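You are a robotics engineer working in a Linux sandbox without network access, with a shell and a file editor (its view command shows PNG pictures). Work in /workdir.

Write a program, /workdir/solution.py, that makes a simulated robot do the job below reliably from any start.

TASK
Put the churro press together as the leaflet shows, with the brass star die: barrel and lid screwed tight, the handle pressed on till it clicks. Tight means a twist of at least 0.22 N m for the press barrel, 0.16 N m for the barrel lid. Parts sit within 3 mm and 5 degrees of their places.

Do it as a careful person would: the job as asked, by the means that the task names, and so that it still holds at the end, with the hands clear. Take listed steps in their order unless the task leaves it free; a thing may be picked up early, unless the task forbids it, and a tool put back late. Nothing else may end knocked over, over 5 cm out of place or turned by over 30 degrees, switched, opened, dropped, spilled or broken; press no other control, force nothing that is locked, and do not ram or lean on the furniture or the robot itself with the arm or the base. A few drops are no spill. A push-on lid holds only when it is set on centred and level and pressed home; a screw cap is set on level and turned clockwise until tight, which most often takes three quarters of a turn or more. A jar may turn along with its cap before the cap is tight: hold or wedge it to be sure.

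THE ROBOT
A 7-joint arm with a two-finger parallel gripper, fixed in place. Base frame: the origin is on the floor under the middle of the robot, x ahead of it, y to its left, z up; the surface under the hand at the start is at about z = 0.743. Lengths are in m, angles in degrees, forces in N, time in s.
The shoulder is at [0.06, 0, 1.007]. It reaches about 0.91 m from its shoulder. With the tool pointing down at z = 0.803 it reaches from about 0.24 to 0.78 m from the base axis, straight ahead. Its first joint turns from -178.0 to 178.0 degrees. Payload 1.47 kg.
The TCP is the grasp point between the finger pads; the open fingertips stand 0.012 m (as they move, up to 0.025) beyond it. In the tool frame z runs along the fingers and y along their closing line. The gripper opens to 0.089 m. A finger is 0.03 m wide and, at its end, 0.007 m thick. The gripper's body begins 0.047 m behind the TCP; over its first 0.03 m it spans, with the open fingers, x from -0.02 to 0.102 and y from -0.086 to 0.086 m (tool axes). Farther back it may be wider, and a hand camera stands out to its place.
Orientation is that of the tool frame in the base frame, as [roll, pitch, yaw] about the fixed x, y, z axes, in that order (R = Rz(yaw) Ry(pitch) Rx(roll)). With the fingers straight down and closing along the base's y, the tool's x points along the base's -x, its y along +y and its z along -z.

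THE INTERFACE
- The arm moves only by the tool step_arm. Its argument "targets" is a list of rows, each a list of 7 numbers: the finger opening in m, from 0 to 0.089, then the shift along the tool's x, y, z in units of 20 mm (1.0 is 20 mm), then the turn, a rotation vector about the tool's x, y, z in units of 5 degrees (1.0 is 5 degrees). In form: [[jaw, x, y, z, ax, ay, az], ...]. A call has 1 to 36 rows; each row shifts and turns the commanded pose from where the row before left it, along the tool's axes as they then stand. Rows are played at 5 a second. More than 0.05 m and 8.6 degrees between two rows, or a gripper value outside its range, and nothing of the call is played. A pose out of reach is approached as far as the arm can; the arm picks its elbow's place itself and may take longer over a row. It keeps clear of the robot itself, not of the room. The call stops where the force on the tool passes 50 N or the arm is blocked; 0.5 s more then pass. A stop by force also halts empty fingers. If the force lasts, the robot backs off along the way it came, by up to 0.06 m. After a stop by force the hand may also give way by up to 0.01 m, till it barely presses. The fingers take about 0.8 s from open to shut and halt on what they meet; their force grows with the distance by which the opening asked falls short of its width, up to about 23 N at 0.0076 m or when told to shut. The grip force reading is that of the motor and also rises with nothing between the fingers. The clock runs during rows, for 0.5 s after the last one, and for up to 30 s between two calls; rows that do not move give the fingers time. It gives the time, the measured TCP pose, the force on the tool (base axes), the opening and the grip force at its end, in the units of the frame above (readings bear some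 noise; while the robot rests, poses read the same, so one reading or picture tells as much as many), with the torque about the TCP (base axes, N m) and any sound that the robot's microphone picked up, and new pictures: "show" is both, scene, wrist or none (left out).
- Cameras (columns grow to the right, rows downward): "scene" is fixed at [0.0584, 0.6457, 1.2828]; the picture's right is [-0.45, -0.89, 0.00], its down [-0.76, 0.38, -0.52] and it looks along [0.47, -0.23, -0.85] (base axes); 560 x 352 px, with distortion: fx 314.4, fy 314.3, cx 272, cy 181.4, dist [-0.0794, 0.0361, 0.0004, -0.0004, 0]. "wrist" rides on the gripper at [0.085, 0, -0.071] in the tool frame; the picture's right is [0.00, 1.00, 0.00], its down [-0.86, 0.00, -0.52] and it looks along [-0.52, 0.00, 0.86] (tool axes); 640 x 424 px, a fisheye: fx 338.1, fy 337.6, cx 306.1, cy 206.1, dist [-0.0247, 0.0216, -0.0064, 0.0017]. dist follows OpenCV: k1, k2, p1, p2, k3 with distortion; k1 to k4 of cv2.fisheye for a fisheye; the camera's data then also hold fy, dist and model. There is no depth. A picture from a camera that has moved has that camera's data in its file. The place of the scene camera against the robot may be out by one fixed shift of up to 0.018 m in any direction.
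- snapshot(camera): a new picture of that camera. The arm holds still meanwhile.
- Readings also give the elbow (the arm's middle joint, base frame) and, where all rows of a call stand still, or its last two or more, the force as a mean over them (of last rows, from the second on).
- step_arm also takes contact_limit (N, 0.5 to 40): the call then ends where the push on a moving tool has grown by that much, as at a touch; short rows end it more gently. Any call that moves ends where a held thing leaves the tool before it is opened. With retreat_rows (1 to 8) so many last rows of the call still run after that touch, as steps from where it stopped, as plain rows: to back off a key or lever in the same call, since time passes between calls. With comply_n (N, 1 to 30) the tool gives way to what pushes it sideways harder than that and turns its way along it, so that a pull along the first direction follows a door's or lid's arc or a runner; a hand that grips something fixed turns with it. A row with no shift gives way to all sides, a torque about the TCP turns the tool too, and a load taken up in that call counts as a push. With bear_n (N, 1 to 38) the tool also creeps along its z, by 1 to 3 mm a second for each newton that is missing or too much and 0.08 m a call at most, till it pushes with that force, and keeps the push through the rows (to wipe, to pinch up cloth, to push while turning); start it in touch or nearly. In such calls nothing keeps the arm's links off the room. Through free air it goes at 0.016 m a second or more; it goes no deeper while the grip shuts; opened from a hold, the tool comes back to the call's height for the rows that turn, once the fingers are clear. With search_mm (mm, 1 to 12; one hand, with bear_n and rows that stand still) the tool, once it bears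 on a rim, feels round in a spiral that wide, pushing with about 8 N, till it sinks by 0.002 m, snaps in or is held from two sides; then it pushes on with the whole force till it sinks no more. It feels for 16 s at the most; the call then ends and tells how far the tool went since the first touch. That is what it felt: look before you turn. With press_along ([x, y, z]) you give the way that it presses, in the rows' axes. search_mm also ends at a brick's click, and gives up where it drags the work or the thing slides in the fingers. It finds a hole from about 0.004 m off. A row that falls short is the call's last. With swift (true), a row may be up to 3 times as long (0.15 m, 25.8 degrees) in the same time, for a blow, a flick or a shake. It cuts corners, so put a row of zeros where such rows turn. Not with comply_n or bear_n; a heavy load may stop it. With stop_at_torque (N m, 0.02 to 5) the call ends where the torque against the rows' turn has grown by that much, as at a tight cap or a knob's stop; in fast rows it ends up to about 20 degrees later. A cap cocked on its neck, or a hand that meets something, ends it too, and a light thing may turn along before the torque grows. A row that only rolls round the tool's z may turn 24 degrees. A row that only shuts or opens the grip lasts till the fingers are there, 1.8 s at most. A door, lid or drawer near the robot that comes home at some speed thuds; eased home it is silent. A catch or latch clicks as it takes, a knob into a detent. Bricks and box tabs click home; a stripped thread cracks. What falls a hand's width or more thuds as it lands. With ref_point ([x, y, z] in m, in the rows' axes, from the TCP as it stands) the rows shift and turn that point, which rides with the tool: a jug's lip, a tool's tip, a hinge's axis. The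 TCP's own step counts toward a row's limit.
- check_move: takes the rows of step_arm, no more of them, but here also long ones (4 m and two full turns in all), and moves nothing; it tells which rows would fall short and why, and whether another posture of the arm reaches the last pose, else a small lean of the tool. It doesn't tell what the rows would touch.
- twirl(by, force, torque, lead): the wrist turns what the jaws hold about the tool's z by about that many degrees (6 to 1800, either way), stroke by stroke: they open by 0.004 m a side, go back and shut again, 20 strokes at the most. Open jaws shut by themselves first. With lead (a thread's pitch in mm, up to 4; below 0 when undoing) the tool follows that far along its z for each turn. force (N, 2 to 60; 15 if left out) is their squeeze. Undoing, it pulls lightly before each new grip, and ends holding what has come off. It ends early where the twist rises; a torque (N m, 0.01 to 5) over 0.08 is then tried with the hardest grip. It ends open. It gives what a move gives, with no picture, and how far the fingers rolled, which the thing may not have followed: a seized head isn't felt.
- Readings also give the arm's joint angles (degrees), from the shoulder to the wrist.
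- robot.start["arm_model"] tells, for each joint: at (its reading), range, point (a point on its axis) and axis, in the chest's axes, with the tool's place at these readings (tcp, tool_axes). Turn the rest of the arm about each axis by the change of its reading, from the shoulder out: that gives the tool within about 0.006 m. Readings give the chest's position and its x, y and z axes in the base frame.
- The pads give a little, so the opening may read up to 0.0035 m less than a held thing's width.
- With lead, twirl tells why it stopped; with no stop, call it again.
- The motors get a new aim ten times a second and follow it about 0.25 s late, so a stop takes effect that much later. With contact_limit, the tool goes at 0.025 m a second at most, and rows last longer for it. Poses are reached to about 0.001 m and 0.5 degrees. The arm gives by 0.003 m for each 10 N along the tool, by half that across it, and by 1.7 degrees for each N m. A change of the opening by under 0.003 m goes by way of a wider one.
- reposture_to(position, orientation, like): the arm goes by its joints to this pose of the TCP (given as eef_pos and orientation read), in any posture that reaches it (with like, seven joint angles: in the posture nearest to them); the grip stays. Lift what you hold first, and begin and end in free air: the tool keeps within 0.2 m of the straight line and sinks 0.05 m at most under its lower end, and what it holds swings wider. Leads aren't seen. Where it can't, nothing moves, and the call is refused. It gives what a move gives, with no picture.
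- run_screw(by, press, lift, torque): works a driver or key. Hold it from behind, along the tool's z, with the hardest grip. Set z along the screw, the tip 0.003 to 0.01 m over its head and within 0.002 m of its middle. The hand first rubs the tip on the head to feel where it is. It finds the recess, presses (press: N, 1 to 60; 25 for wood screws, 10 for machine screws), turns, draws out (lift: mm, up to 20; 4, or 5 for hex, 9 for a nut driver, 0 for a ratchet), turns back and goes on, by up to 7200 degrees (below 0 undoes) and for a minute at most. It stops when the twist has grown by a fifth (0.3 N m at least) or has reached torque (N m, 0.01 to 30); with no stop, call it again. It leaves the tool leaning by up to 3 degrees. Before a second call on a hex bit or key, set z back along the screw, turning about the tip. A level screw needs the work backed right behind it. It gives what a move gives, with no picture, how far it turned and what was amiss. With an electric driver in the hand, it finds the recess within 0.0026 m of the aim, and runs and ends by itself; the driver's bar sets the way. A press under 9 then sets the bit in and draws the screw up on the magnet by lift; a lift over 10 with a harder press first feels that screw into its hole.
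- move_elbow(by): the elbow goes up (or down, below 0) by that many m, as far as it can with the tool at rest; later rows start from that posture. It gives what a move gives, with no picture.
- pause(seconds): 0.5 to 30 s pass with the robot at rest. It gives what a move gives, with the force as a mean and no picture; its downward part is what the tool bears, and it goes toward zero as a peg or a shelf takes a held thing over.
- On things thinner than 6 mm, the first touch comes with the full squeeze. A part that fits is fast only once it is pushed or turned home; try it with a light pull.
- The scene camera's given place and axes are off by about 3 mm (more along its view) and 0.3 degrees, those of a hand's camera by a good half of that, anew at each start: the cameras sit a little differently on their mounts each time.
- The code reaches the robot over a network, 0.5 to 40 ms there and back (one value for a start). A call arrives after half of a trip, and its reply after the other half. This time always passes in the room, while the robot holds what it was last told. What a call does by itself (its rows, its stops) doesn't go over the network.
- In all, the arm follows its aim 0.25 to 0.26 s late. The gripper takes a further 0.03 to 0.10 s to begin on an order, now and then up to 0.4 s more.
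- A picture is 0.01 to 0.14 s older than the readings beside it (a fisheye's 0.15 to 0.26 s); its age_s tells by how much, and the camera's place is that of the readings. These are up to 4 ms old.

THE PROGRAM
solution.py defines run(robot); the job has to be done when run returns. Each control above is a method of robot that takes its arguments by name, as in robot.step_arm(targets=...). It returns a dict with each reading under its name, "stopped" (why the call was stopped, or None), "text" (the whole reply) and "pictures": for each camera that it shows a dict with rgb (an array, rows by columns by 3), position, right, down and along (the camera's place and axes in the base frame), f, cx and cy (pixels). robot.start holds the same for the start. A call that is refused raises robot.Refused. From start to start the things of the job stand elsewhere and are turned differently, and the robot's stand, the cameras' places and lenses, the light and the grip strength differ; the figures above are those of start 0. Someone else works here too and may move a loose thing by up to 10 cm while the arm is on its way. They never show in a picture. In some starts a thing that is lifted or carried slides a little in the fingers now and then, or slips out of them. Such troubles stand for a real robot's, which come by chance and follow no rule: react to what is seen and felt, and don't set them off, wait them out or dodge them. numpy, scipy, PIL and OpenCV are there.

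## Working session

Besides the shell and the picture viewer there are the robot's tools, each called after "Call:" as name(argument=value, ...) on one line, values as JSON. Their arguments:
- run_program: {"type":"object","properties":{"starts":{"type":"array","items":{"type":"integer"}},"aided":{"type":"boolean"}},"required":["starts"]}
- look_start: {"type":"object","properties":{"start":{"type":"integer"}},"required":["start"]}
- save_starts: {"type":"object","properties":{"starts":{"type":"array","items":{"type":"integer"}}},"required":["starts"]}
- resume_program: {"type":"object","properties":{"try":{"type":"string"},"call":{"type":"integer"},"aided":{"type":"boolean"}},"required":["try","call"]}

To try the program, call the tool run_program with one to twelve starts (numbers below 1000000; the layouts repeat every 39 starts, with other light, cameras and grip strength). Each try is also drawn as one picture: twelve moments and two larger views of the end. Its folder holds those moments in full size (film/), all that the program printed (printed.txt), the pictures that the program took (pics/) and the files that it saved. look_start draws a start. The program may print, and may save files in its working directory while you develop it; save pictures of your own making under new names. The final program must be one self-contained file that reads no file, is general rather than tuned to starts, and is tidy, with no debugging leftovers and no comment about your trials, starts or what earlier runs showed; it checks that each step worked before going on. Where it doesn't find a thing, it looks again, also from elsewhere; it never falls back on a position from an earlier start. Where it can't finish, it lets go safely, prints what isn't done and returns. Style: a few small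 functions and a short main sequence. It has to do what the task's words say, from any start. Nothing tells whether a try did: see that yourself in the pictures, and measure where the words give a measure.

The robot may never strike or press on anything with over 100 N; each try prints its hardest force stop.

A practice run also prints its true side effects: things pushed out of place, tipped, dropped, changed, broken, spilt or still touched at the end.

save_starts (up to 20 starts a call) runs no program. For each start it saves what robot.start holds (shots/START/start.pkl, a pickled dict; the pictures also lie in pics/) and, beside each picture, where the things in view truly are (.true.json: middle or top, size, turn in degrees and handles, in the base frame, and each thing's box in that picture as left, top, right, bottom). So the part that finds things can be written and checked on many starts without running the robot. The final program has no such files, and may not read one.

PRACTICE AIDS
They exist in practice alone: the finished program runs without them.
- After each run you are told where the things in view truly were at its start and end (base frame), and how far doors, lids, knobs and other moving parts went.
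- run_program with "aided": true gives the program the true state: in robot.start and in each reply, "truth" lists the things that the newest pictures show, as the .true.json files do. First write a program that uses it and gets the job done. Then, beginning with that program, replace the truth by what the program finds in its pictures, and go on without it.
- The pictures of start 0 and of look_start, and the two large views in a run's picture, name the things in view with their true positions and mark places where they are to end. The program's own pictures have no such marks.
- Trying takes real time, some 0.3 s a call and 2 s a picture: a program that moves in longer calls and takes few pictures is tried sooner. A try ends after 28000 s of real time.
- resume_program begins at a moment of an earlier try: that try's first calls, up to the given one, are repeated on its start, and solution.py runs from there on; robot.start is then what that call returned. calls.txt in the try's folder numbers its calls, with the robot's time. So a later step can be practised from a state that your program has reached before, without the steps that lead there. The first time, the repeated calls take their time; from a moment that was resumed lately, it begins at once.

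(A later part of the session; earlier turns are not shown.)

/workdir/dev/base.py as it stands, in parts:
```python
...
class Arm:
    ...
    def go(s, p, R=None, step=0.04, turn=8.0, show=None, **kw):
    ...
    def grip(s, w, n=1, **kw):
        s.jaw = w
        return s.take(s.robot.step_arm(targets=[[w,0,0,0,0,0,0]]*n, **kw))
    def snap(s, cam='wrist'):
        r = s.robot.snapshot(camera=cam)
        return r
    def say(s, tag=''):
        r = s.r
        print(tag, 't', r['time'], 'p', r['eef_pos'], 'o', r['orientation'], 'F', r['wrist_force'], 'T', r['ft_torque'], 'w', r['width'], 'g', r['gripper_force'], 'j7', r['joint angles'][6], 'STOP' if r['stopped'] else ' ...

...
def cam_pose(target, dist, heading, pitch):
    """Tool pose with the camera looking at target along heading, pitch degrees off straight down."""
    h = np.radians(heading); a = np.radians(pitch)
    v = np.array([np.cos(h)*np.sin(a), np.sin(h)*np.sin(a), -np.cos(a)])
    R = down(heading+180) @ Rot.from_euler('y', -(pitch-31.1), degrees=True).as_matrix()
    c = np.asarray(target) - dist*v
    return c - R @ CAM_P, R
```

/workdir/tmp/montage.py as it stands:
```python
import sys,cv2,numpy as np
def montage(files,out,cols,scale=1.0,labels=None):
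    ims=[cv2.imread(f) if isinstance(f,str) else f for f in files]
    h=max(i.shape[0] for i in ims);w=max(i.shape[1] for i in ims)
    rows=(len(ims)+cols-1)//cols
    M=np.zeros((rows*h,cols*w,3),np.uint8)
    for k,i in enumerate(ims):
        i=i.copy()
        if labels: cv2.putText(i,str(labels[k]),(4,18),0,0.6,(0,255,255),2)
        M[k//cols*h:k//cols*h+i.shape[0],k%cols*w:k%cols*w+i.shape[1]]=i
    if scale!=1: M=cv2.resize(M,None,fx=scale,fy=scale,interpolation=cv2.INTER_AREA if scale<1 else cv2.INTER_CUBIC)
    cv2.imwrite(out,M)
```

Call:
run_program(starts=[0], aided=true)

```text
start 0: the program ran to its end; ended at 7 s after 6 calls; force stops 0; side effects: none; picture: runs/004_start0/film.png
truly, at the start (base frame, m): churro press stand middle [0.359, 0.443, 0.776], turned -46.0 degrees; barrel seal middle [0.318, 0.302, 0.75], turned -54.0 degrees; star die middle [0.053, 0.429, 0.758], turned 117.0 degrees; press plunger middle [0.171, 0.699, 0.806], turned -155.0 degrees; drip dish middle [0.158, 0.329, 0.751], turned -65.0 degrees; press barrel middle [0.209, 0.405, 0.798], turned -139.0 degrees; barrel lid middle [0.448, 0.316, 0.754], turned 5.0 degrees; wooden handle middle [0.305, 0.194, 0.753], turned 121.0 degrees; round die middle [0.162, 0.459, 0.763], turned -45.0 degrees; scourer pack middle [-0.011, 0.59, 0.757], turned 48.0 degrees; descaler tub middle [0.068, 0.673, 0.76], turned -39.0 degrees; churro press leaflet middle [0.489, 0.707, 0.873], turned -44.0 degrees
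truly, at the end (base frame, m): churro press stand middle [0.359, 0.443, 0.776], turned -46.0 degrees; barrel seal middle [0.318, 0.302, 0.75], turned -54.0 degrees; star die middle [0.053, 0.429, 0.758], turned 117.0 degrees; press plunger middle [0.171, 0.699, 0.806], turned -155.0 degrees; drip dish middle [0.158, 0.329, 0.751], turned -65.0 degrees; press barrel middle [0.209, 0.405, 0.798], turned -139.0 degrees; barrel lid middle [0.448, 0.316, 0.754], turned 5.0 degrees; wooden handle middle [0.305, 0.194, 0.753], turned 121.0 degrees; churro press leaflet middle [0.489, 0.707, 0.873], turned -44.0 degrees; round die middle [0.162, 0.459, 0.763], turned -45.0 degrees
<class 'list'> {'name': 'churro press stand', 'centre': [0.359, 0.443, 0.776], 'size': [0.136, 0.14, 0.066], 'yaw': -46.0, 'tilt': 0, 'foot_top_z': [0.743, 0.809]}
[0.37518472 0.58914082 1.03180523] [ 0.56925204  0.58947774 -0.57314319]
go t 2.1 p [0.3735, 0.5911, 1.033] o [-179.7, 23.9, -133.9] F [-0.4, 0.6, 0.2] T [-0.01, -0.02, 0.0] w 0.089 g 0.1 j7 -155.8   {"joints allow a turn about the tool's z of": [360.0, -20.0]}
time: 2.1
eef_pos: [0.3735, 0.5911, 1.033]
orientation: [-179.7, 23.9, -133.9]
wrist_force: [-0.4, 0.6, 0.2]
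ft_torque: [-0.01, -0.02, 0.0]
width: 0.089
gripper_force: 0.1
joint angles: [60.1, 21.2, 4.8, 86.7, -12.1, 50.1, -155.8]
elbow: [0.135, 0.1369, 1.2624]
joints allow a turn about the tool's z of: [360.0, -20.0]
chest position: [0.0002, 0.0, 1.0072]
chest axes: [[1.0, 0.0, 0.0], [0.0, 1.0, 0.0], [0.0, 0.0, 1.0]]
dict_keys(['stopped', 'text', 'taken', 'truth', 'pictures']) taken
[0.35296042 0.72447811 0.97444758] [ 0.56925204  0.58947774 -0.57314319]
go t 4.2 p [0.3571, 0.7229, 0.9771] o [-180.0, 24.1, -134.0] F [0.0, 0.5, -0.1] T [-0.02, 0.0, 0.02] w 0.089 g 0.1 j7 -151.8   {"joints allow a turn about the tool's z of": [340.0, -20.0]}
time: 4.2
eef_pos: [0.3571, 0.7229, 0.9771]
orientation: [-180.0, 24.1, -134.0]
wrist_force: [0.0, 0.5, -0.1]
ft_torque: [-0.02, 0.0, 0.02]
width: 0.089
gripper_force: 0.1
joint angles: [69.1, 54.9, 2.8, 40.9, -13.5, 62.6, -151.8]
elbow: [0.1582, 0.2501, 1.1335]
joints allow a turn about the tool's z of: [340.0, -20.0]
chest position: [0.0002, 0.0, 1.0072]
chest axes: [[1.0, 0.0, 0.0], [0.0, 1.0, 0.0], [0.0, 0.0, 1.0]]
dict_keys(['stopped', 'text', 'taken', 'truth', 'pictures']) taken
[0.51121518 0.57165327 0.97444758] [ 0.56925204  0.58947774 -0.57314319]
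go t 6.7 p [0.5117, 0.5683, 0.9735] o [179.6, 23.8, -134.1] F [-1.2, -0.4, -0.6] T [0.0, -0.01, 0.0] w 0.089 g 0.1 j7 -170.3   {"joints allow a turn about the tool's z of": [360.0, -10.0]}
time: 6.7
eef_pos: [0.5117, 0.5683, 0.9735]
orientation: [179.6, 23.8, -134.1]
wrist_force: [-1.2, -0.4, -0.6]
ft_torque: [0.0, -0.01, 0.0]
width: 0.089
gripper_force: 0.1
joint angles: [48.6, 34.7, 4.8, 76.2, -6.7, 45.6, -170.3]
elbow: [0.1976, 0.1605, 1.2171]
joints allow a turn about the tool's z of: [360.0, -10.0]
chest position: [0.0002, 0.0, 1.0072]
chest axes: [[1.0, 0.0, 0.0], [0.0, 1.0, 0.0], [0.0, 0.0, 1.0]]
dict_keys(['stopped', 'text', 'taken', 'truth', 'pictures']) taken
```

```bash
cd /workdir; ls runs/004_start0 runs/004_start0/pics; cat runs/004_start0/calls.txt | cut -c1-200; python3 -c "
import cv2,glob
fs=sorted(glob.glob('runs/004_start0/pics/*wrist.png'))[-3:]
for k,f in enumerate(fs):
    i=cv2.rotate(cv2.imread(f),cv2.ROTATE_180); cv2.imwrite(f'tmp/l{k}.png',cv2.resize(i,None,fx=2.2,fy=2.2,interpolation=cv2.INTER_CUBIC))
"
```

```text
runs/004_start0:
calls.txt
film
film.png
pics
printed.txt
solution.py

runs/004_start0/pics:
000_scene.json
000_scene.png
000_wrist.json
000_wrist.png
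002_wrist.json
002_wrist.png
004_wrist.json
004_wrist.png
007_wrist.json
007_wrist.png
1 2.1 s step_arm
2 2.1 s snapshot
3 4.2 s step_arm
4 4.2 s snapshot
5 6.7 s step_arm
6 6.7 s snapshot
```

View /workdir/tmp/l0.png

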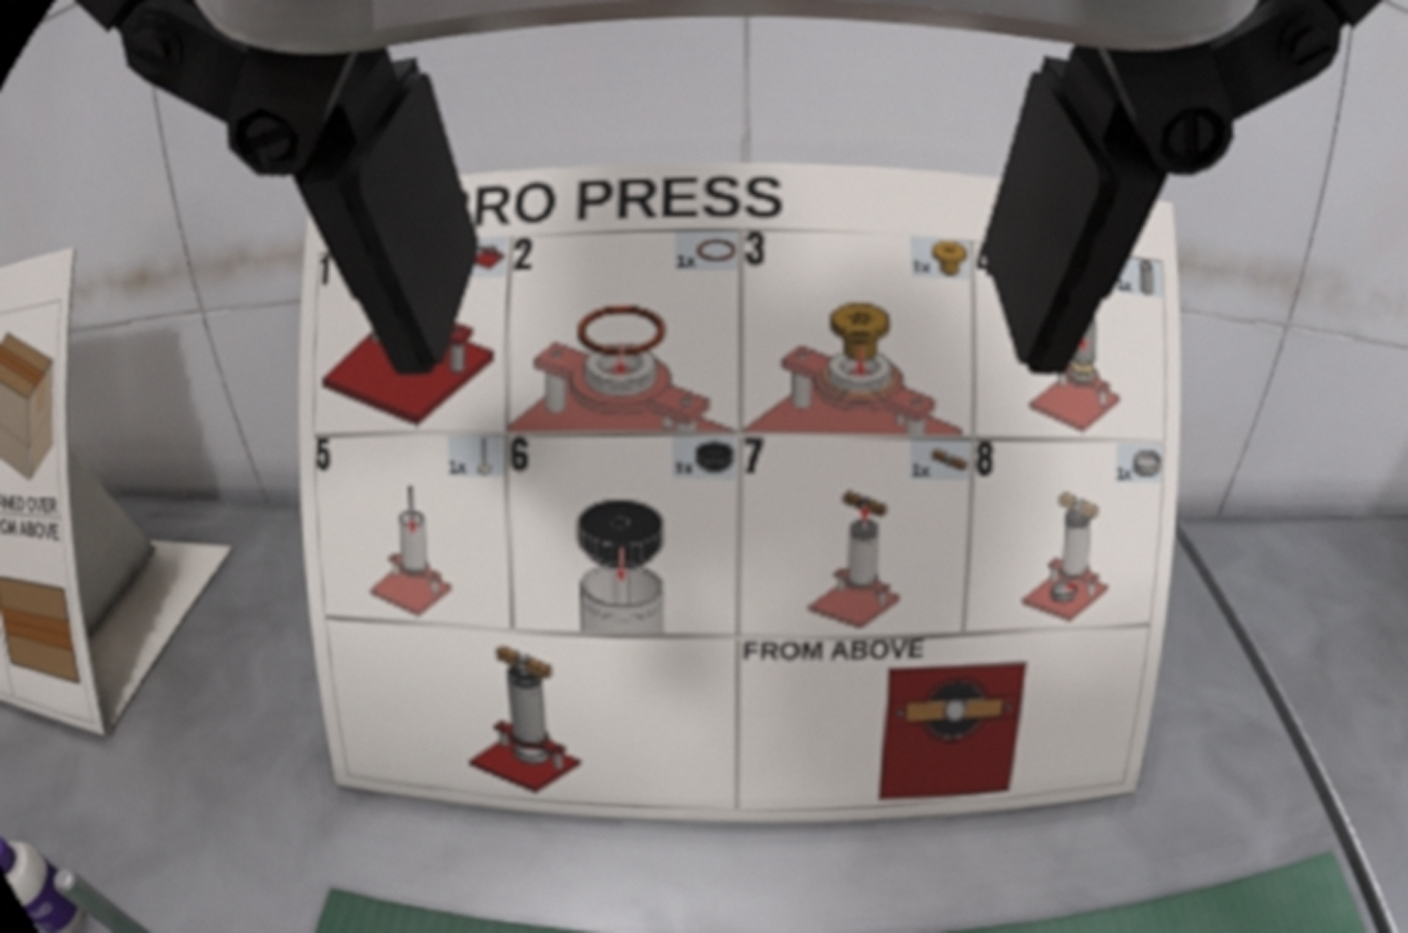

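```bash
cd /workdir; cat > dev/x1.py <<'E'
def run(robot):
    a = Arm(robot)
    c = np.array([0.489, 0.707, 0.873]); u = np.array([np.cos(np.radians(-44)), np.sin(np.radians(-44)), 0])
    up = np.array([0.695*0.588,0.719*0.588,0.809])
    for off, v in ((-0.1,0.06),(0.0,0.06),(0.11,0.06),(0.11,-0.02),(0.0,-0.02),(-0.1,-0.02)):
        p, R = cam_pose(c + off*u+v*up, 0.145, 50, 54)
        r = a.go(p, R); a.grip(0.089,2); a.say('go')
        r = a.snap()
E
cat dev/base.py dev/x1.py > solution.py
```

```text
(no output)
```

Call:
run_program(starts=[0])

```text
start 0: the program ran to its end; ended at 14 s after 18 calls; force stops 0; side effects: none; picture: runs/005_start0/film.png
truly, at the start (base frame, m): churro press stand middle [0.359, 0.443, 0.776], turned -46.0 degrees; barrel seal middle [0.318, 0.302, 0.75], turned -54.0 degrees; star die middle [0.053, 0.429, 0.758], turned 117.0 degrees; press plunger middle [0.171, 0.699, 0.806], turned -155.0 degrees; drip dish middle [0.158, 0.329, 0.751], turned -65.0 degrees; press barrel middle [0.209, 0.405, 0.798], turned -139.0 degrees; barrel lid middle [0.448, 0.316, 0.754], turned 5.0 degrees; wooden handle middle [0.305, 0.194, 0.753], turned 121.0 degrees; round die middle [0.162, 0.459, 0.763], turned -45.0 degrees; scourer pack middle [-0.011, 0.59, 0.757], turned 48.0 degrees; descaler tub middle [0.068, 0.673, 0.76], turned -39.0 degrees; churro press leaflet middle [0.489, 0.707, 0.873], turned -44.0 degrees
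truly, at the end (base frame, m): churro press stand middle [0.359, 0.443, 0.776], turned -46.0 degrees; barrel seal middle [0.318, 0.302, 0.75], turned -54.0 degrees; star die middle [0.053, 0.429, 0.758], turned 117.0 degrees; press plunger middle [0.171, 0.699, 0.806], turned -155.0 degrees; drip dish middle [0.158, 0.329, 0.751], turned -65.0 degrees; press barrel middle [0.209, 0.405, 0.798], turned -139.0 degrees; barrel lid middle [0.448, 0.316, 0.754], turned 5.0 degrees; wooden handle middle [0.305, 0.194, 0.753], turned 121.0 degrees; churro press leaflet middle [0.493, 0.714, 0.873], turned -43.0 degrees; round die middle [0.162, 0.459, 0.763], turned -45.0 degrees; descaler tub middle [0.068, 0.673, 0.76], turned -39.0 degrees
go t 3.9 p [0.3843, 0.6901, 0.9805] o [178.0, 17.4, -143.0] F [-0.3, -0.2, -0.3] T [0.0, -0.01, -0.02] w 0.089 g 0.0 j7 -149.4   {'mean force': [-0.09, -0.03, 0.17], "joints allow a turn about the tool's z of": [330.0, -20.0]}
go t 5.5 p [0.3871, 0.6899, 0.9796] o [178.0, 17.5, -143.0] F [-0.4, -0.6, 0.0] T [0.03, 0.01, -0.01] w 0.089 g 0.1 j7 -149.5   {'mean force': [-0.07, 0.02, -0.28], "joints allow a turn about the tool's z of": [330.0, -20.0]}
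go t 7.5 p [0.4195, 0.6804, 0.9792] o [178.2, 18.5, -140.6] F [0.5, 0.0, 0.2] T [0.0, 0.01, -0.03] w 0.089 g 0.0 j7 -154.4   {'mean force': [-0.26, -0.18, -0.06], "joints allow a turn about the tool's z of": [330.0, -20.0]}
go t 10.0 p [0.5522, 0.6116, 0.9098] o [179.9, 23.0, -130.0] F [-0.5, -0.4, -1.1] T [0.01, 0.02, -0.03] w 0.089 g 0.1 j7 -172.5   {'mean force': [0.2, -0.35, -0.14], "joints allow a turn about the tool's z of": [360.0, -10.0]}
go t 12.3 p [0.4764, 0.6904, 0.9073] o [-180.0, 22.9, -130.0] F [0.8, 0.3, 0.0] T [0.0, -0.07, -0.03] w 0.089 g 0.0 j7 -166.8   {'mean force': [0.21, -0.18, 0.05], "joints allow a turn about the tool's z of": [340.0, 0.0]}
go t 14.0 p [0.4743, 0.6914, 0.9075] o [-180.0, 22.9, -130.0] F [-0.2, -0.2, 0.6] T [-0.01, 0.03, 0.0] w 0.089 g 0.0 j7 -166.6   {'mean force': [-0.33, -0.11, 0.04], "joints allow a turn about the tool's z of": [350.0, -10.0]}
```

```bash
cd /workdir; python3 -c "
import cv2,glob,sys
sys.path.insert(0,'tmp')
from montage import *
fs=sorted(glob.glob('runs/005_start0/pics/*wrist.png'))[1:]
ims=[cv2.rotate(cv2.imread(f),cv2.ROTATE_180)[60:,60:600] for f in fs]
montage([ims[0],ims[2],ims[3],ims[4]],'tmp/l0.png',2,1.6)
"
```

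```text
(no output)
```

View /workdir/tmp/l0.png

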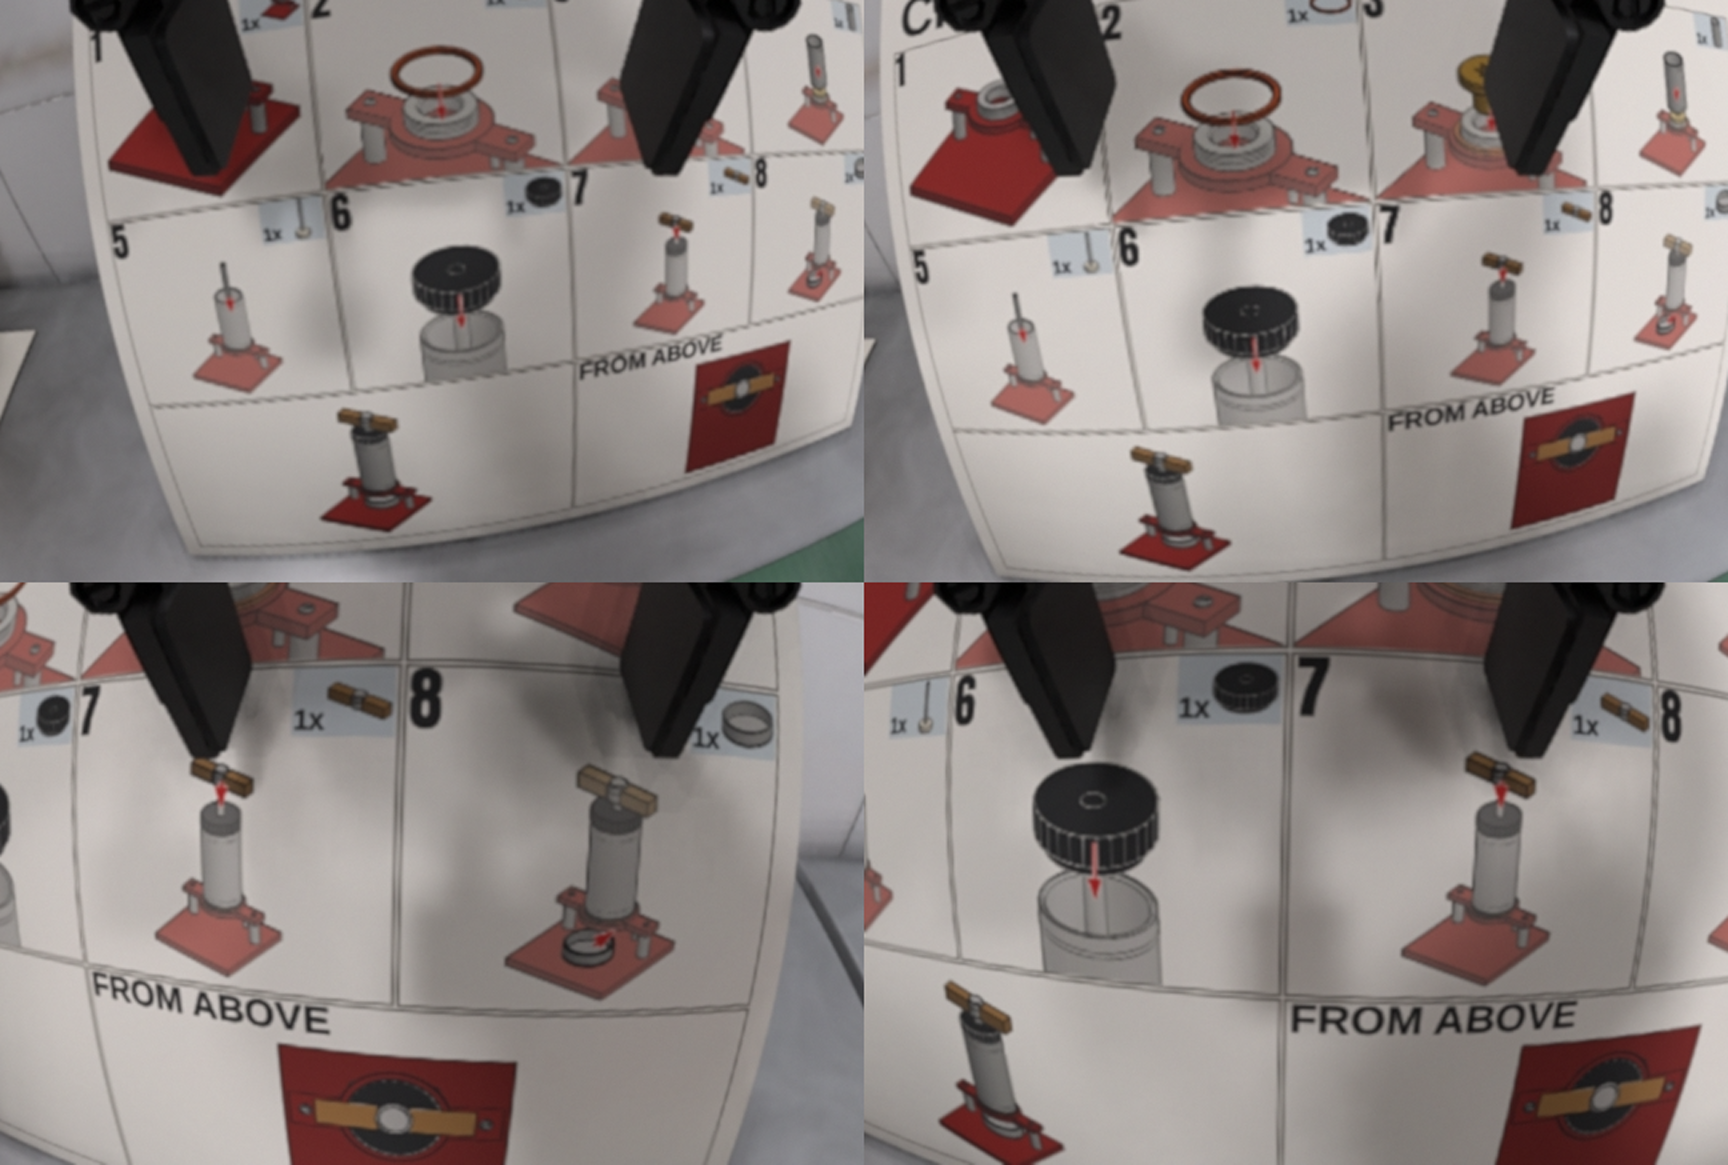

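View /workdir/runs/005_start0/film.png

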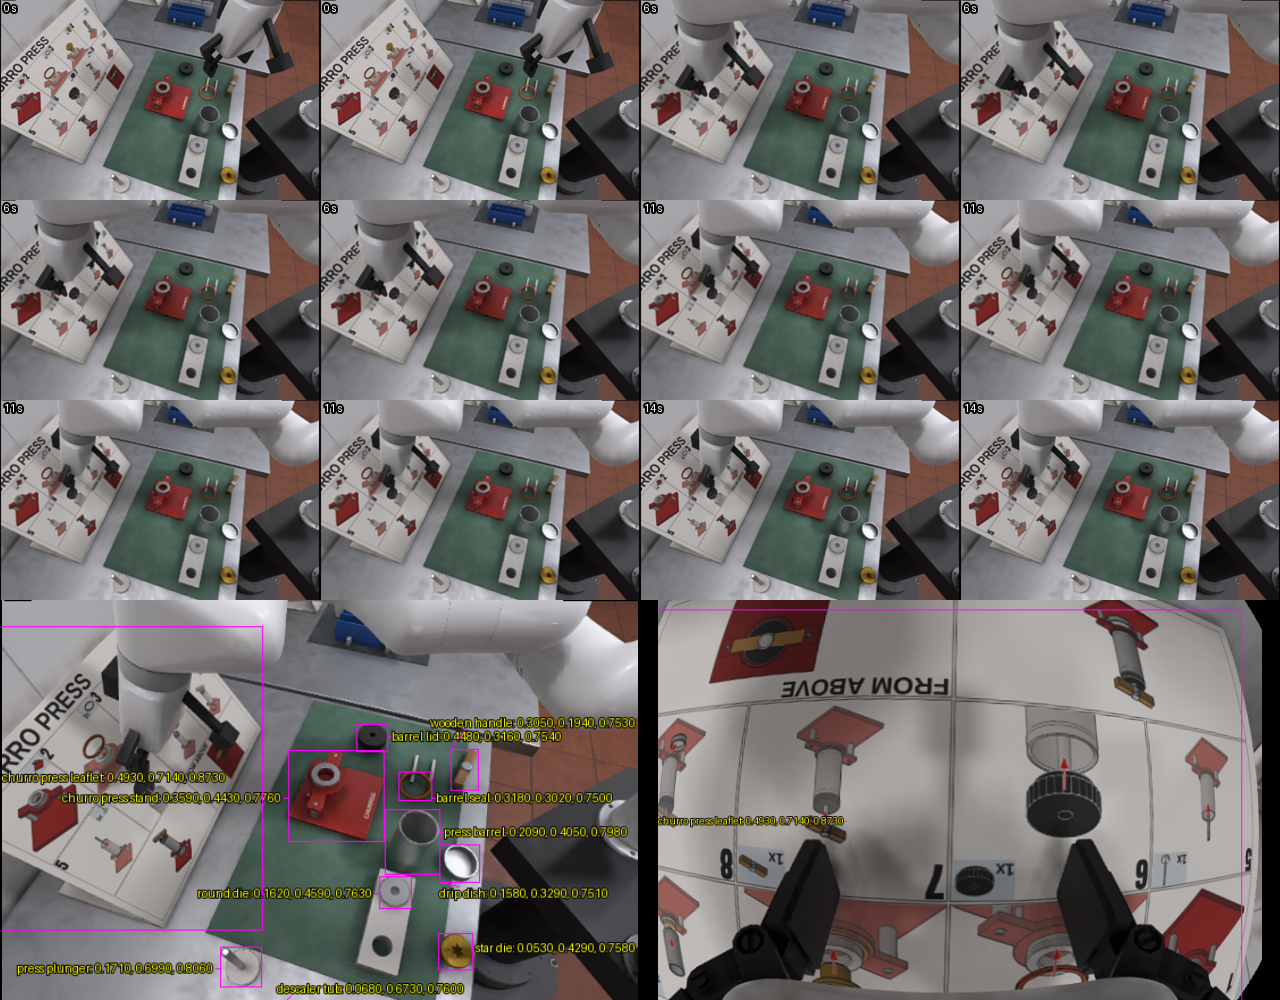

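```bash
cd /workdir; cat > dev/x1.py <<'E'
def run(robot):
    a = Arm(robot)
    def view(t, d, h, pitch):
        p, R = cam_pose(t, d, h, pitch)
        hi = max(p[2], 0.97)
        a.go([a.p[0], a.p[1], max(hi,a.p[2])])
        a.go([p[0], p[1], hi], R)
        a.go(p, R); a.grip(0.089,3); a.say('go')
        a.snap()
    view([0.62,0.185,0.785],0.19,-12,76)
    view([0.62,0.185,0.785],0.17,-12,45)
    view([0.61,0.185,0.785],0.19,-12,0)
    view([0.59,-0.05,0.755],0.17,-30,68)
    view([0.44,0.17,0.755],0.17,-30,68)
    view([0.34,0.03,0.755],0.17,-90,68)
    view([0.331,0.396,0.755],0.17,0,68)
    view([0.543,0.374,0.80],0.22,-10,72)
    view([0.64,0.35,0.83],0.17,-20,30)
E
cat dev/base.py dev/x1.py > solution.py
```

```text
(no output)
```

Call:
run_program(starts=[30])

```text
start 30: the program ran to its end; ended at 53 s after 45 calls; force stops 0; side effects: none; picture: runs/006_start30/film.png
truly, at the start (base frame, m): churro press stand middle [0.599, 0.185, 0.776], turned -90.0 degrees; barrel seal middle [0.462, -0.023, 0.745], turned -98.0 degrees; star die middle [0.331, 0.396, 0.756], turned 123.0 degrees; press plunger middle [0.543, 0.374, 0.809], turned -57.0 degrees; drip dish middle [0.342, 0.034, 0.751], turned -90.0 degrees; press barrel middle [0.639, 0.353, 0.798], turned -170.0 degrees; barrel lid middle [0.595, -0.048, 0.754], turned -140.0 degrees; wooden handle middle [0.437, 0.165, 0.753], turned -93.0 degrees; round die middle [0.439, 0.31, 0.763], turned -90.0 degrees; scourer pack middle [0.409, 0.525, 0.757], turned 3.0 degrees; descaler tub middle [0.524, 0.528, 0.76], turned -84.0 degrees; tablet pack middle [0.404, 0.615, 0.758], turned -2.0 degrees
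truly, at the end (base frame, m): churro press stand middle [0.599, 0.185, 0.776], turned -90.0 degrees; barrel seal middle [0.462, -0.023, 0.745], turned -98.0 degrees; star die middle [0.331, 0.396, 0.756], turned 123.0 degrees; press plunger middle [0.543, 0.374, 0.809], turned -57.0 degrees; drip dish middle [0.342, 0.034, 0.751], turned -90.0 degrees; press barrel middle [0.639, 0.353, 0.798], turned -170.0 degrees; barrel lid middle [0.595, -0.048, 0.754], turned -140.0 degrees; wooden handle middle [0.437, 0.165, 0.753], turned -93.0 degrees; churro press leaflet middle [0.847, 0.259, 0.873], turned -84.0 degrees; round die middle [0.439, 0.31, 0.763], turned -90.0 degrees; descaler tub middle [0.524, 0.528, 0.76], turned -84.0 degrees; rinse aid bottle middle [0.624, 0.61, 0.773], turned -86.0 degrees; scourer pack middle [0.409, 0.525, 0.757], turned 3.0 degrees; test strip pack middle [0.524, 0.615, 0.752], turned 1.0 degrees; tablet pack middle [0.404, 0.615, 0.758], turned -2.0 degrees
truly, parts that move: brown carton back bottom flap turns from 90 (shut) to 0 (open) degrees: 0 at the start, 0 to 0 on the way, 0 at the end; brown carton right wall turns from 90 (shut) to 0 (open) degrees: 2 at the start, 2 to 2 on the way, 2 at the end; brown carton right bottom flap turns from 90 (shut) to 0 (open) degrees: -0 at the start, -0 to -0 on the way, -0 at the end
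go t 5.2 p [0.5482, 0.2033, 0.8435] o [179.8, 44.9, 167.9] F [-0.6, -0.4, 0.1] T [-0.01, 0.0, 0.01] w 0.0884 g 0.0 j7 -55.2   {'mean force': [-0.05, -0.2, -0.26], "joints allow a turn about the tool's z of": [230.0, -120.0]}
go t 10.5 p [0.6011, 0.1883, 0.8587] o [-179.9, 13.9, 167.9] F [0.2, 0.5, 0.3] T [-0.01, 0.0, 0.01] w 0.0884 g 0.0 j7 -138.8   {'mean force': [-0.15, 0.08, -0.02], "joints allow a turn about the tool's z of": [360.0, -40.0]}
go t 15.4 p [0.6349, 0.1804, 0.9571] o [-179.9, -22.6, 168.0] F [0.3, 0.1, -1.1] T [0.03, 0.01, -0.03] w 0.0884 g 0.0 j7 -151.4   {'mean force': [0.06, -0.17, 0.2], "joints allow a turn about the tool's z of": [330.0, -30.0]}
go t 22.1 p [0.5486, -0.0281, 0.8128] o [-179.8, 36.6, 150.0] F [0.2, -0.1, 0.8] T [-0.04, 0.02, 0.02] w 0.0884 g 0.0 j7 -61.1   {'mean force': [-0.09, 0.19, 0.11], "joints allow a turn about the tool's z of": [230.0, -110.0]}
go t 28.2 p [0.3964, 0.1944, 0.8118] o [179.7, 36.6, 149.8] F [-0.9, 0.7, -0.5] T [-0.04, -0.02, 0.0] w 0.0884 g 0.1 j7 -48.9   {'mean force': [-0.1, -0.06, 0.17], "joints allow a turn about the tool's z of": [220.0, -120.0]}
go t 34.2 p [0.3383, 0.0764, 0.8121] o [179.7, 36.8, 89.9] F [-0.1, -0.3, 0.5] T [0.06, -0.01, 0.05] w 0.0884 g 0.0 j7 -29.5   {'mean force': [-0.04, -0.11, -0.26], "joints allow a turn about the tool's z of": [200.0, -140.0]}
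go t 41.3 p [0.2843, 0.3963, 0.812] o [179.8, 36.9, 179.6] F [-0.3, -0.9, -0.8] T [0.02, 0.02, 0.02] w 0.0884 g 0.0 j7 -49.4   {'mean force': [0.04, -0.07, 0.18], "joints allow a turn about the tool's z of": [220.0, -120.0]}
go t 47.9 p [0.4466, 0.3924, 0.8705] o [-180.0, 40.9, 169.8] F [0.1, 0.2, 0.4] T [0.0, -0.01, 0.01] w 0.0884 g 0.1 j7 -62.4   {'mean force': [0.17, 0.23, 0.15], "joints allow a turn about the tool's z of": [240.0, -110.0]}
go t 53.3 p [0.6398, 0.3515, 0.9038] o [179.9, -0.8, 159.7] F [-0.5, -0.5, 1.0] T [0.01, 0.01, 0.0] w 0.0884 g 0.0 j7 -117.1   {'mean force': [-0.07, 0.08, 0.01], "joints allow a turn about the tool's z of": [310.0, -60.0]}
```

```bash
cd /workdir; python3 -c "
import cv2,glob,sys
sys.path.insert(0,'tmp')
from montage import *
fs=sorted(glob.glob('runs/006_start30/pics/*wrist.png'))[1:]
print(fs)
ims=[cv2.rotate(cv2.imread(f),cv2.ROTATE_180) for f in fs]
montage([i[90:380,140:530] for i in ims[:3]]+[ims[7][70:360,140:530]],'tmp/l0.png',2,2.2)
montage([ims[k][130:310,214:454] for k in (3,4,5,6,8)],'tmp/l1.png',3,2.4)
"
```

```text
['runs/006_start30/pics/006_wrist.png', 'runs/006_start30/pics/012_wrist.png', 'runs/006_start30/pics/017_wrist.png', 'runs/006_start30/pics/023_wrist.png', 'runs/006_start30/pics/029_wrist.png', 'runs/006_start30/pics/035_wrist.png', 'runs/006_start30/pics/042_wrist.png', 'runs/006_start30/pics/048_wrist.png', 'runs/006_start30/pics/054_wrist.png']
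```

View /workdir/tmp/l0.png

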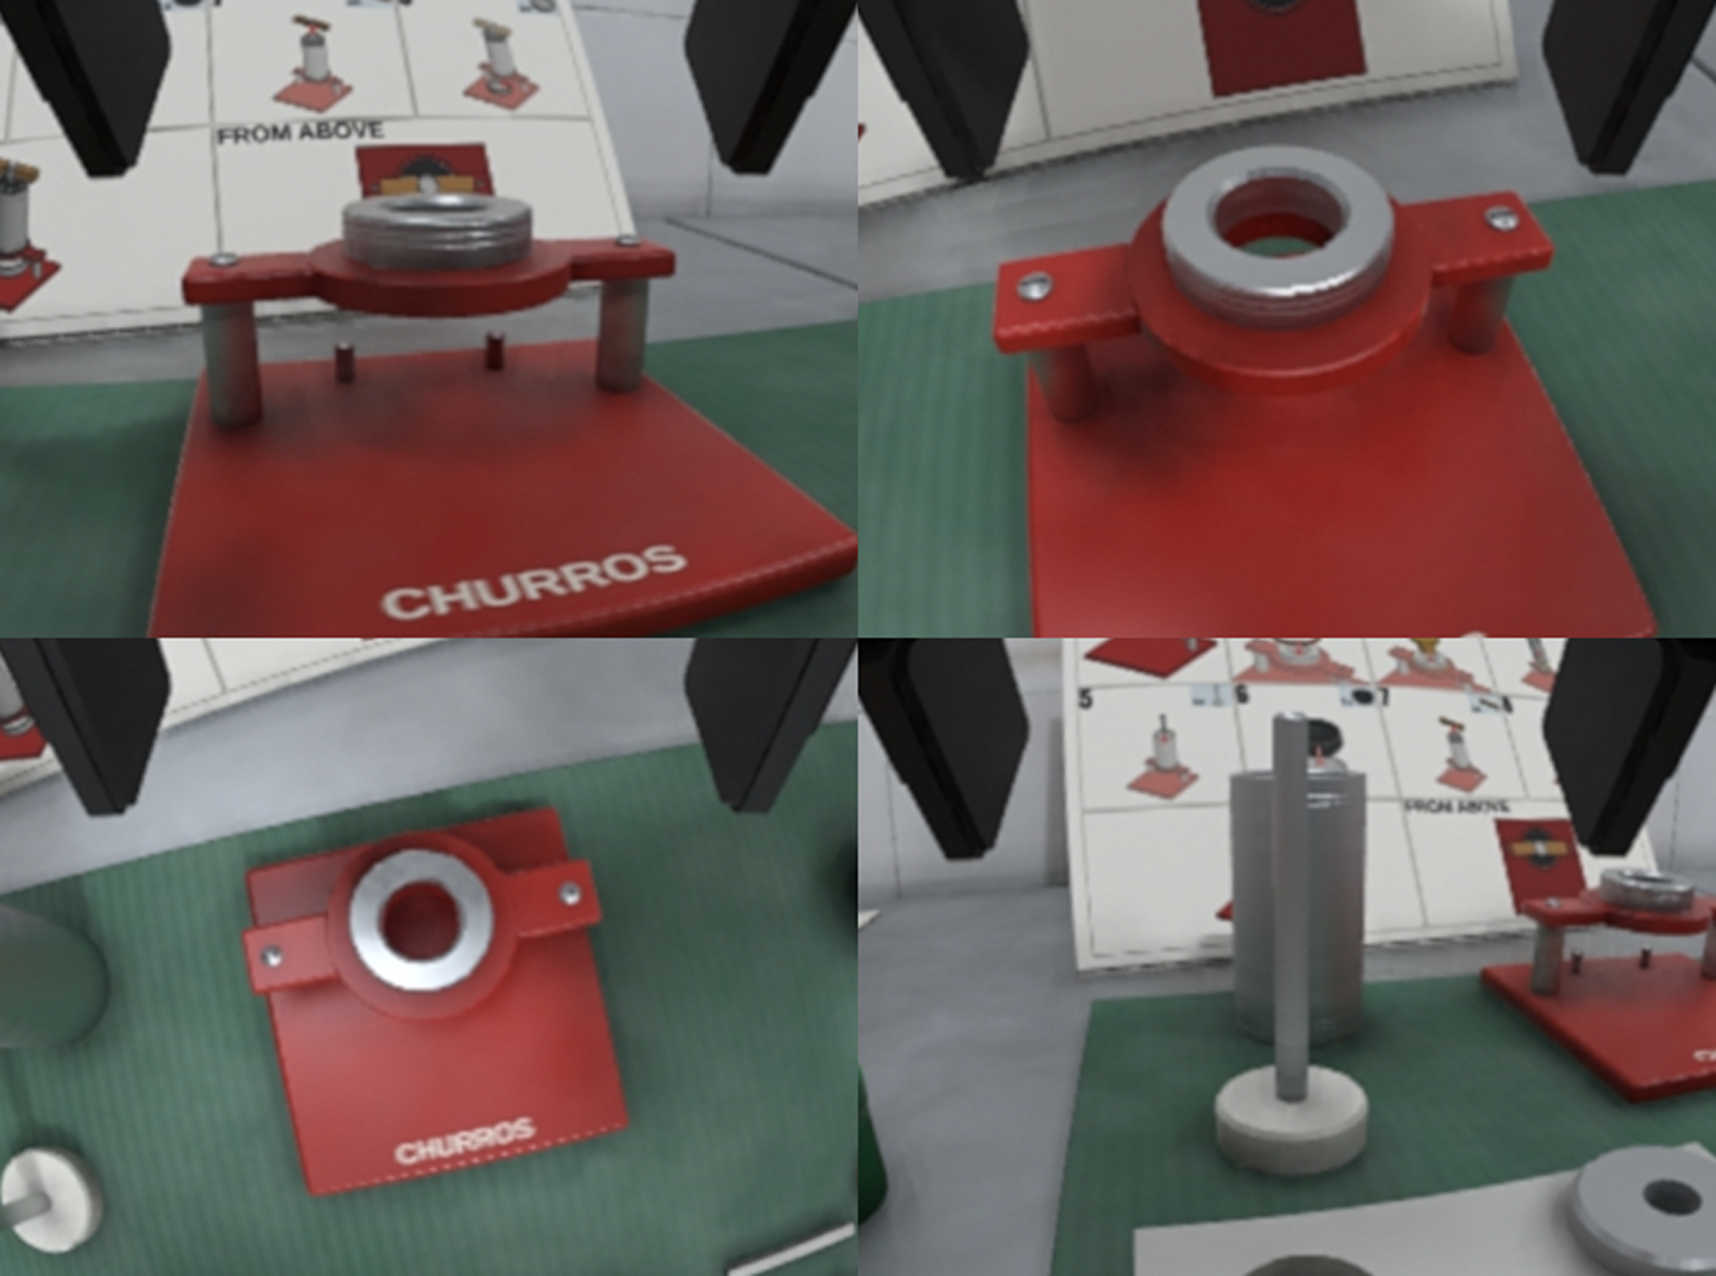

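View /workdir/tmp/l1.png

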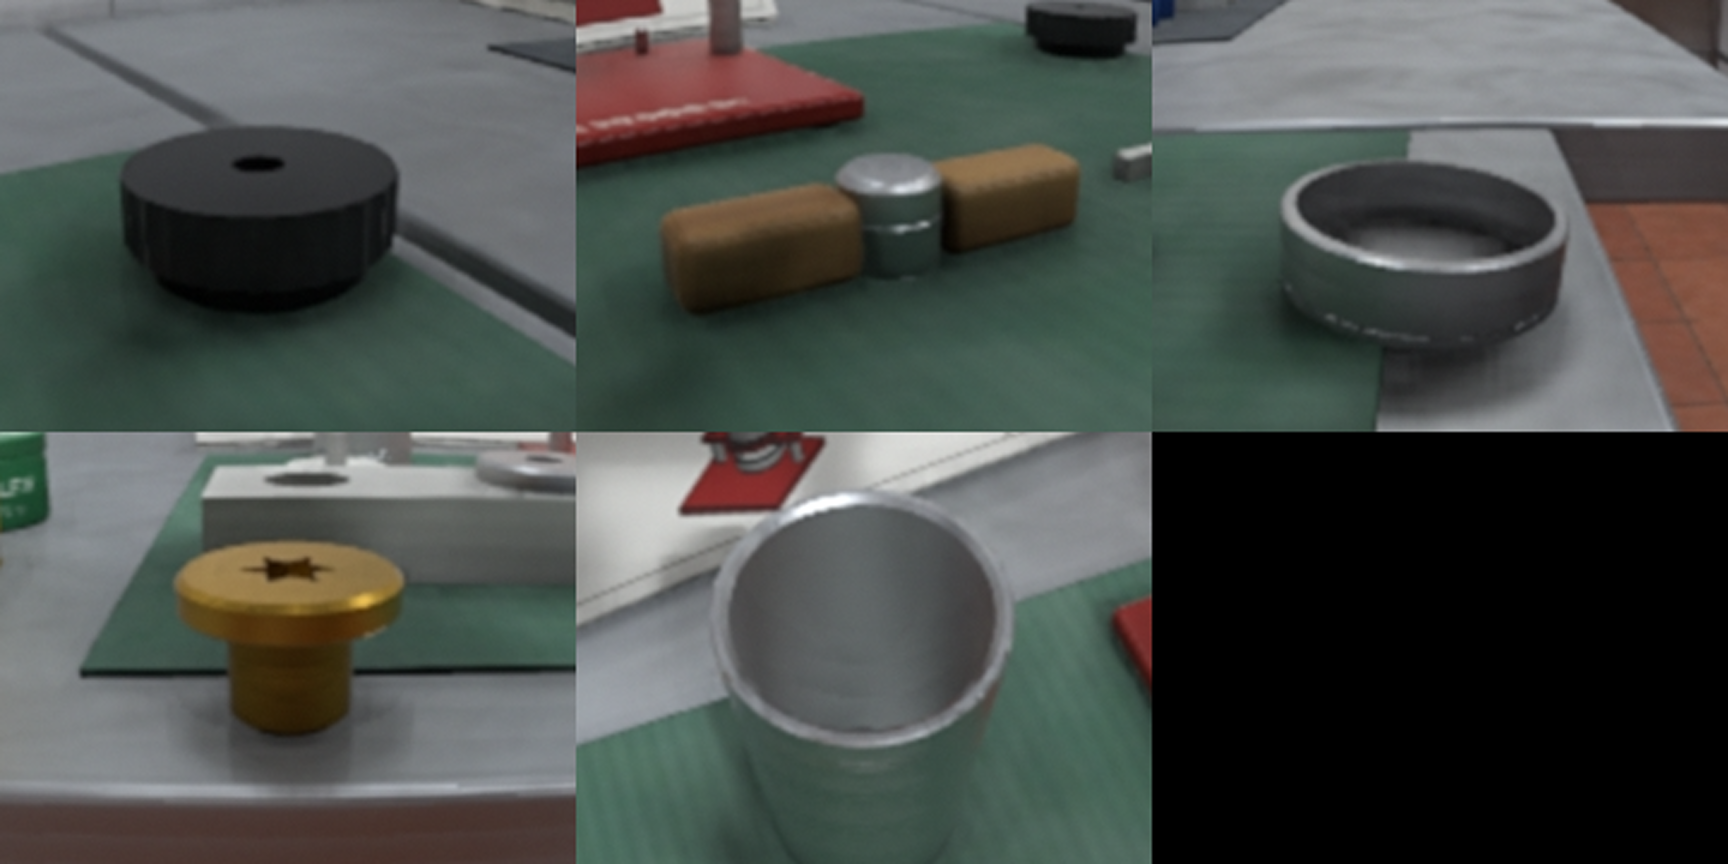

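```bash
cd /workdir; cat > dev/geo.py <<'E'
import numpy as np, cv2, json
def load(png):
    d=json.load(open(png[:-4]+'.json')); d['rgb']=cv2.imread(png)[:,:,::-1].copy()
    for k in ('position','right','down','along','dist'): d[k]=np.array(d[k],float)
    return d
def project(pic,P):
    P=np.asarray(P,float); A=np.array([pic['right'],pic['down'],pic['along']])
    c=(P-pic['position'])@A.T; k=pic['dist']
    if pic['model']=='fisheye':
        r=np.hypot(c[...,0],c[...,1])+1e-12; t=np.arctan2(r,c[...,2]); t2=t*t
        s=t*(1+t2*(k[0]+t2*(k[1]+t2*(k[2]+t2*k[3]))))/r
        x,y=c[...,0]*s,c[...,1]*s
    else:
        x,y=c[...,0]/c[...,2],c[...,1]/c[...,2]; r2=x*x+y*y; s=1+r2*(k[0]+r2*(k[1]+r2*k[4]))
        x,y=x*s+2*k[2]*x*y+k[3]*(r2+2*x*x),y*s+k[2]*(r2+2*y*y)+2*k[3]*x*y
    return np.stack([pic['f']*x+pic['cx'],pic['fy']*y+pic['cy']],-1)
def plane(pic,o,u,v,half,res,grid=0.01):
    n=int(half[0]/res);m=int(half[1]/res)
    a,b=np.meshgrid(np.arange(-n,n+1)*res,-np.arange(-m,m+1)*res)
    P=np.asarray(o)+a[...,None]*np.asarray(u)+b[...,None]*np.asarray(v)
    uv=project(pic,P).astype(np.float32)
    im=cv2.remap(pic['rgb'],uv[...,0],uv[...,1],cv2.INTER_CUBIC)[:,:,::-1].copy()
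    if grid:
        o2=im.copy()
        for g in range(-20,21):
            x=int(round(n+g*grid/res)); y=int(round(m-g*grid/res))
            c=(0,255,255) if g==0 else (255,255,0)
            cv2.line(o2,(x,0),(x,2*m),c,1); cv2.line(o2,(0,y),(2*n,y),c,1)
        im=cv2.addWeighted(im,0.7,o2,0.3,0)
    return im
E
python3 - <<'E'
import sys,glob; sys.path[:0]=['dev','tmp']
from geo import *; from montage import *
fs=sorted(glob.glob('runs/006_start30/pics/*wrist.png'))[1:]; P=[load(f) for f in fs]
u=[0,-1,0];v=[1,0,0]
a=plane(P[2],[0.599,0.185,0.809],u,v,(0.08,0.08),0.00025)
b=plane(P[2],[0.599,0.185,0.753],u,v,(0.08,0.08),0.00025)
c=plane(P[0],[0.629,0.185,0.783],u,[0,0,1],(0.08,0.04),0.00025)
d=plane(P[0],[0.599,0.185,0.753],u,v,(0.08,0.08),0.00025)
montage([a,b,c,d],'tmp/l0.png',2)
E
```

```text
(no output)
```

View /workdir/tmp/l0.png

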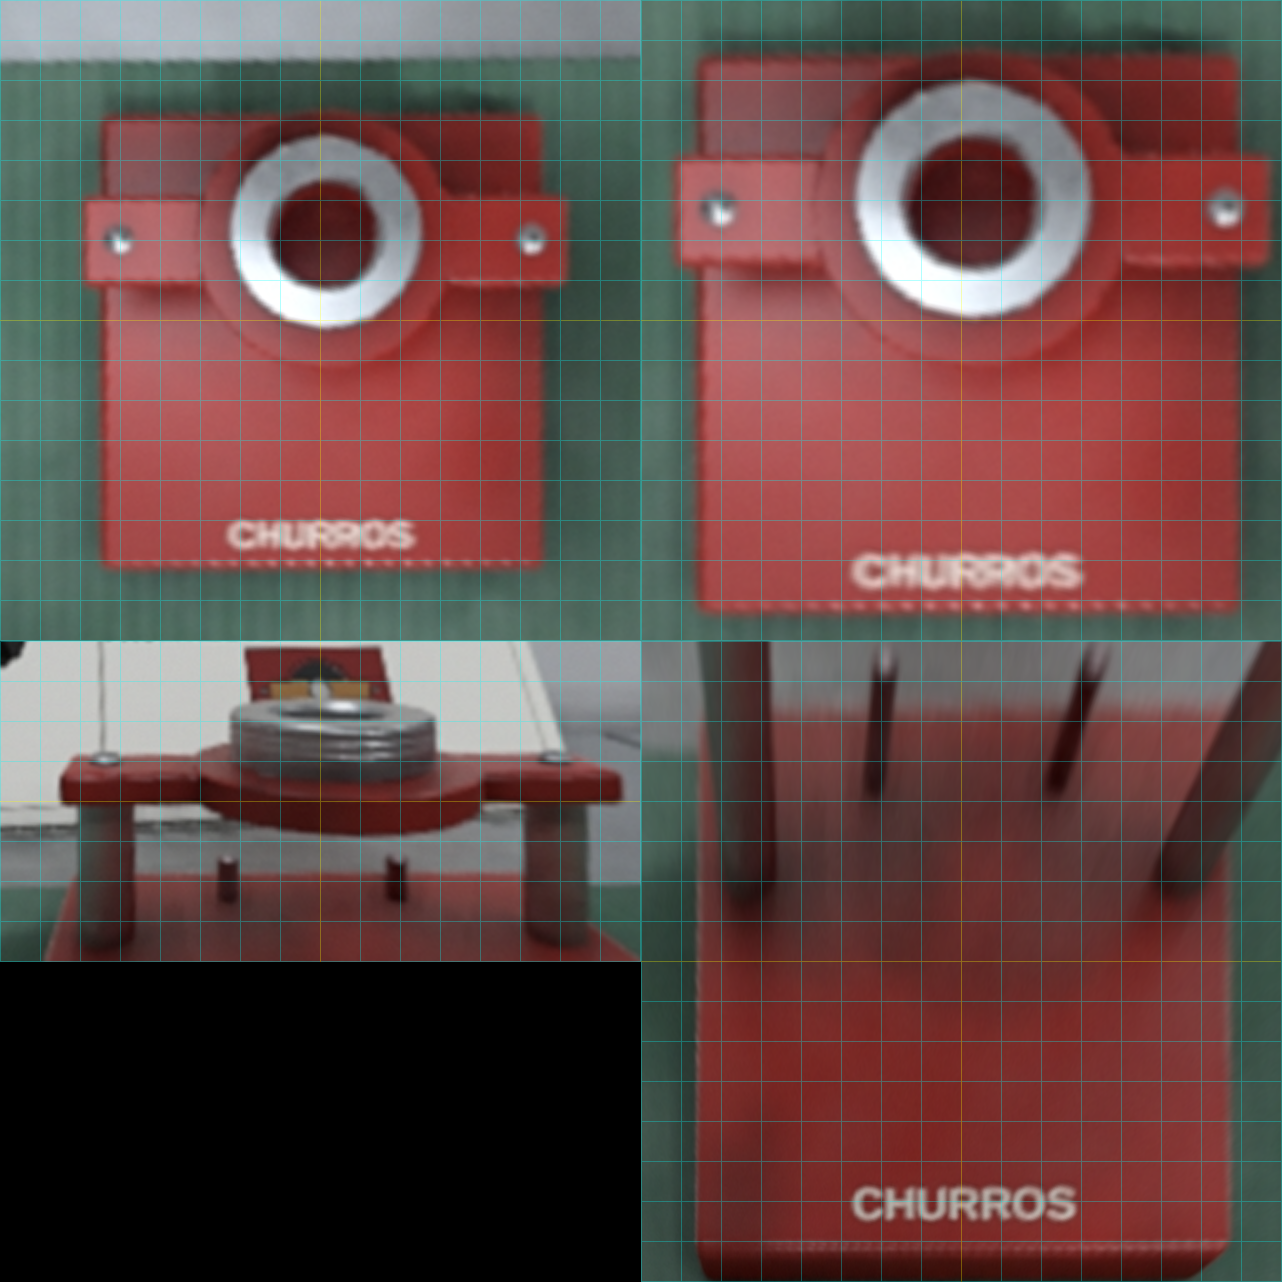

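```bash
cd /workdir; python3 - <<'E'
import sys,glob; sys.path[:0]=['dev','tmp']
from geo import *; from montage import *
fs=sorted(glob.glob('runs/006_start30/pics/*wrist.png'))[1:]; P=[load(f) for f in fs]
def side(p,c,half,res=0.0002):
    c=np.array(c); d=c-p['position']; d[2]=0; d/=np.linalg.norm(d)
    return plane(p,c,[d[1],-d[0],0],[0,0,1],half,res,0.005)
ims=[side(P[3],[0.595,-0.048,0.758],(0.05,0.03)),
plane(P[4],[0.437,0.165,0.758],[-0.052,-1,0],[0,0,1],(0.05,0.03),0.0002,0.005),
side(P[5],[0.342,0.034,0.758],(0.05,0.03)),
side(P[6],[0.331,0.396,0.755],(0.05,0.03)),
side(P[7],[0.543,0.374,0.758],(0.05,0.03)),
side(P[7],[0.543,0.374,0.858],(0.05,0.03)),
plane(P[8],[0.639,0.353,0.853],[0,-1,0],[1,0,0],(0.05,0.03),0.0002,0.005),
plane(P[3],[0.595,-0.048,0.766],[0,-1,0],[1,0,0],(0.05,0.03),0.0002,0.005),
plane(P[0],[0.624,0.185,0.783],[0,-1,0],[0,0,1],(0.075,0.045),0.0003,0.005)]
montage(ims,'tmp/l0.png',3)
E
```

```text
(no output)
```

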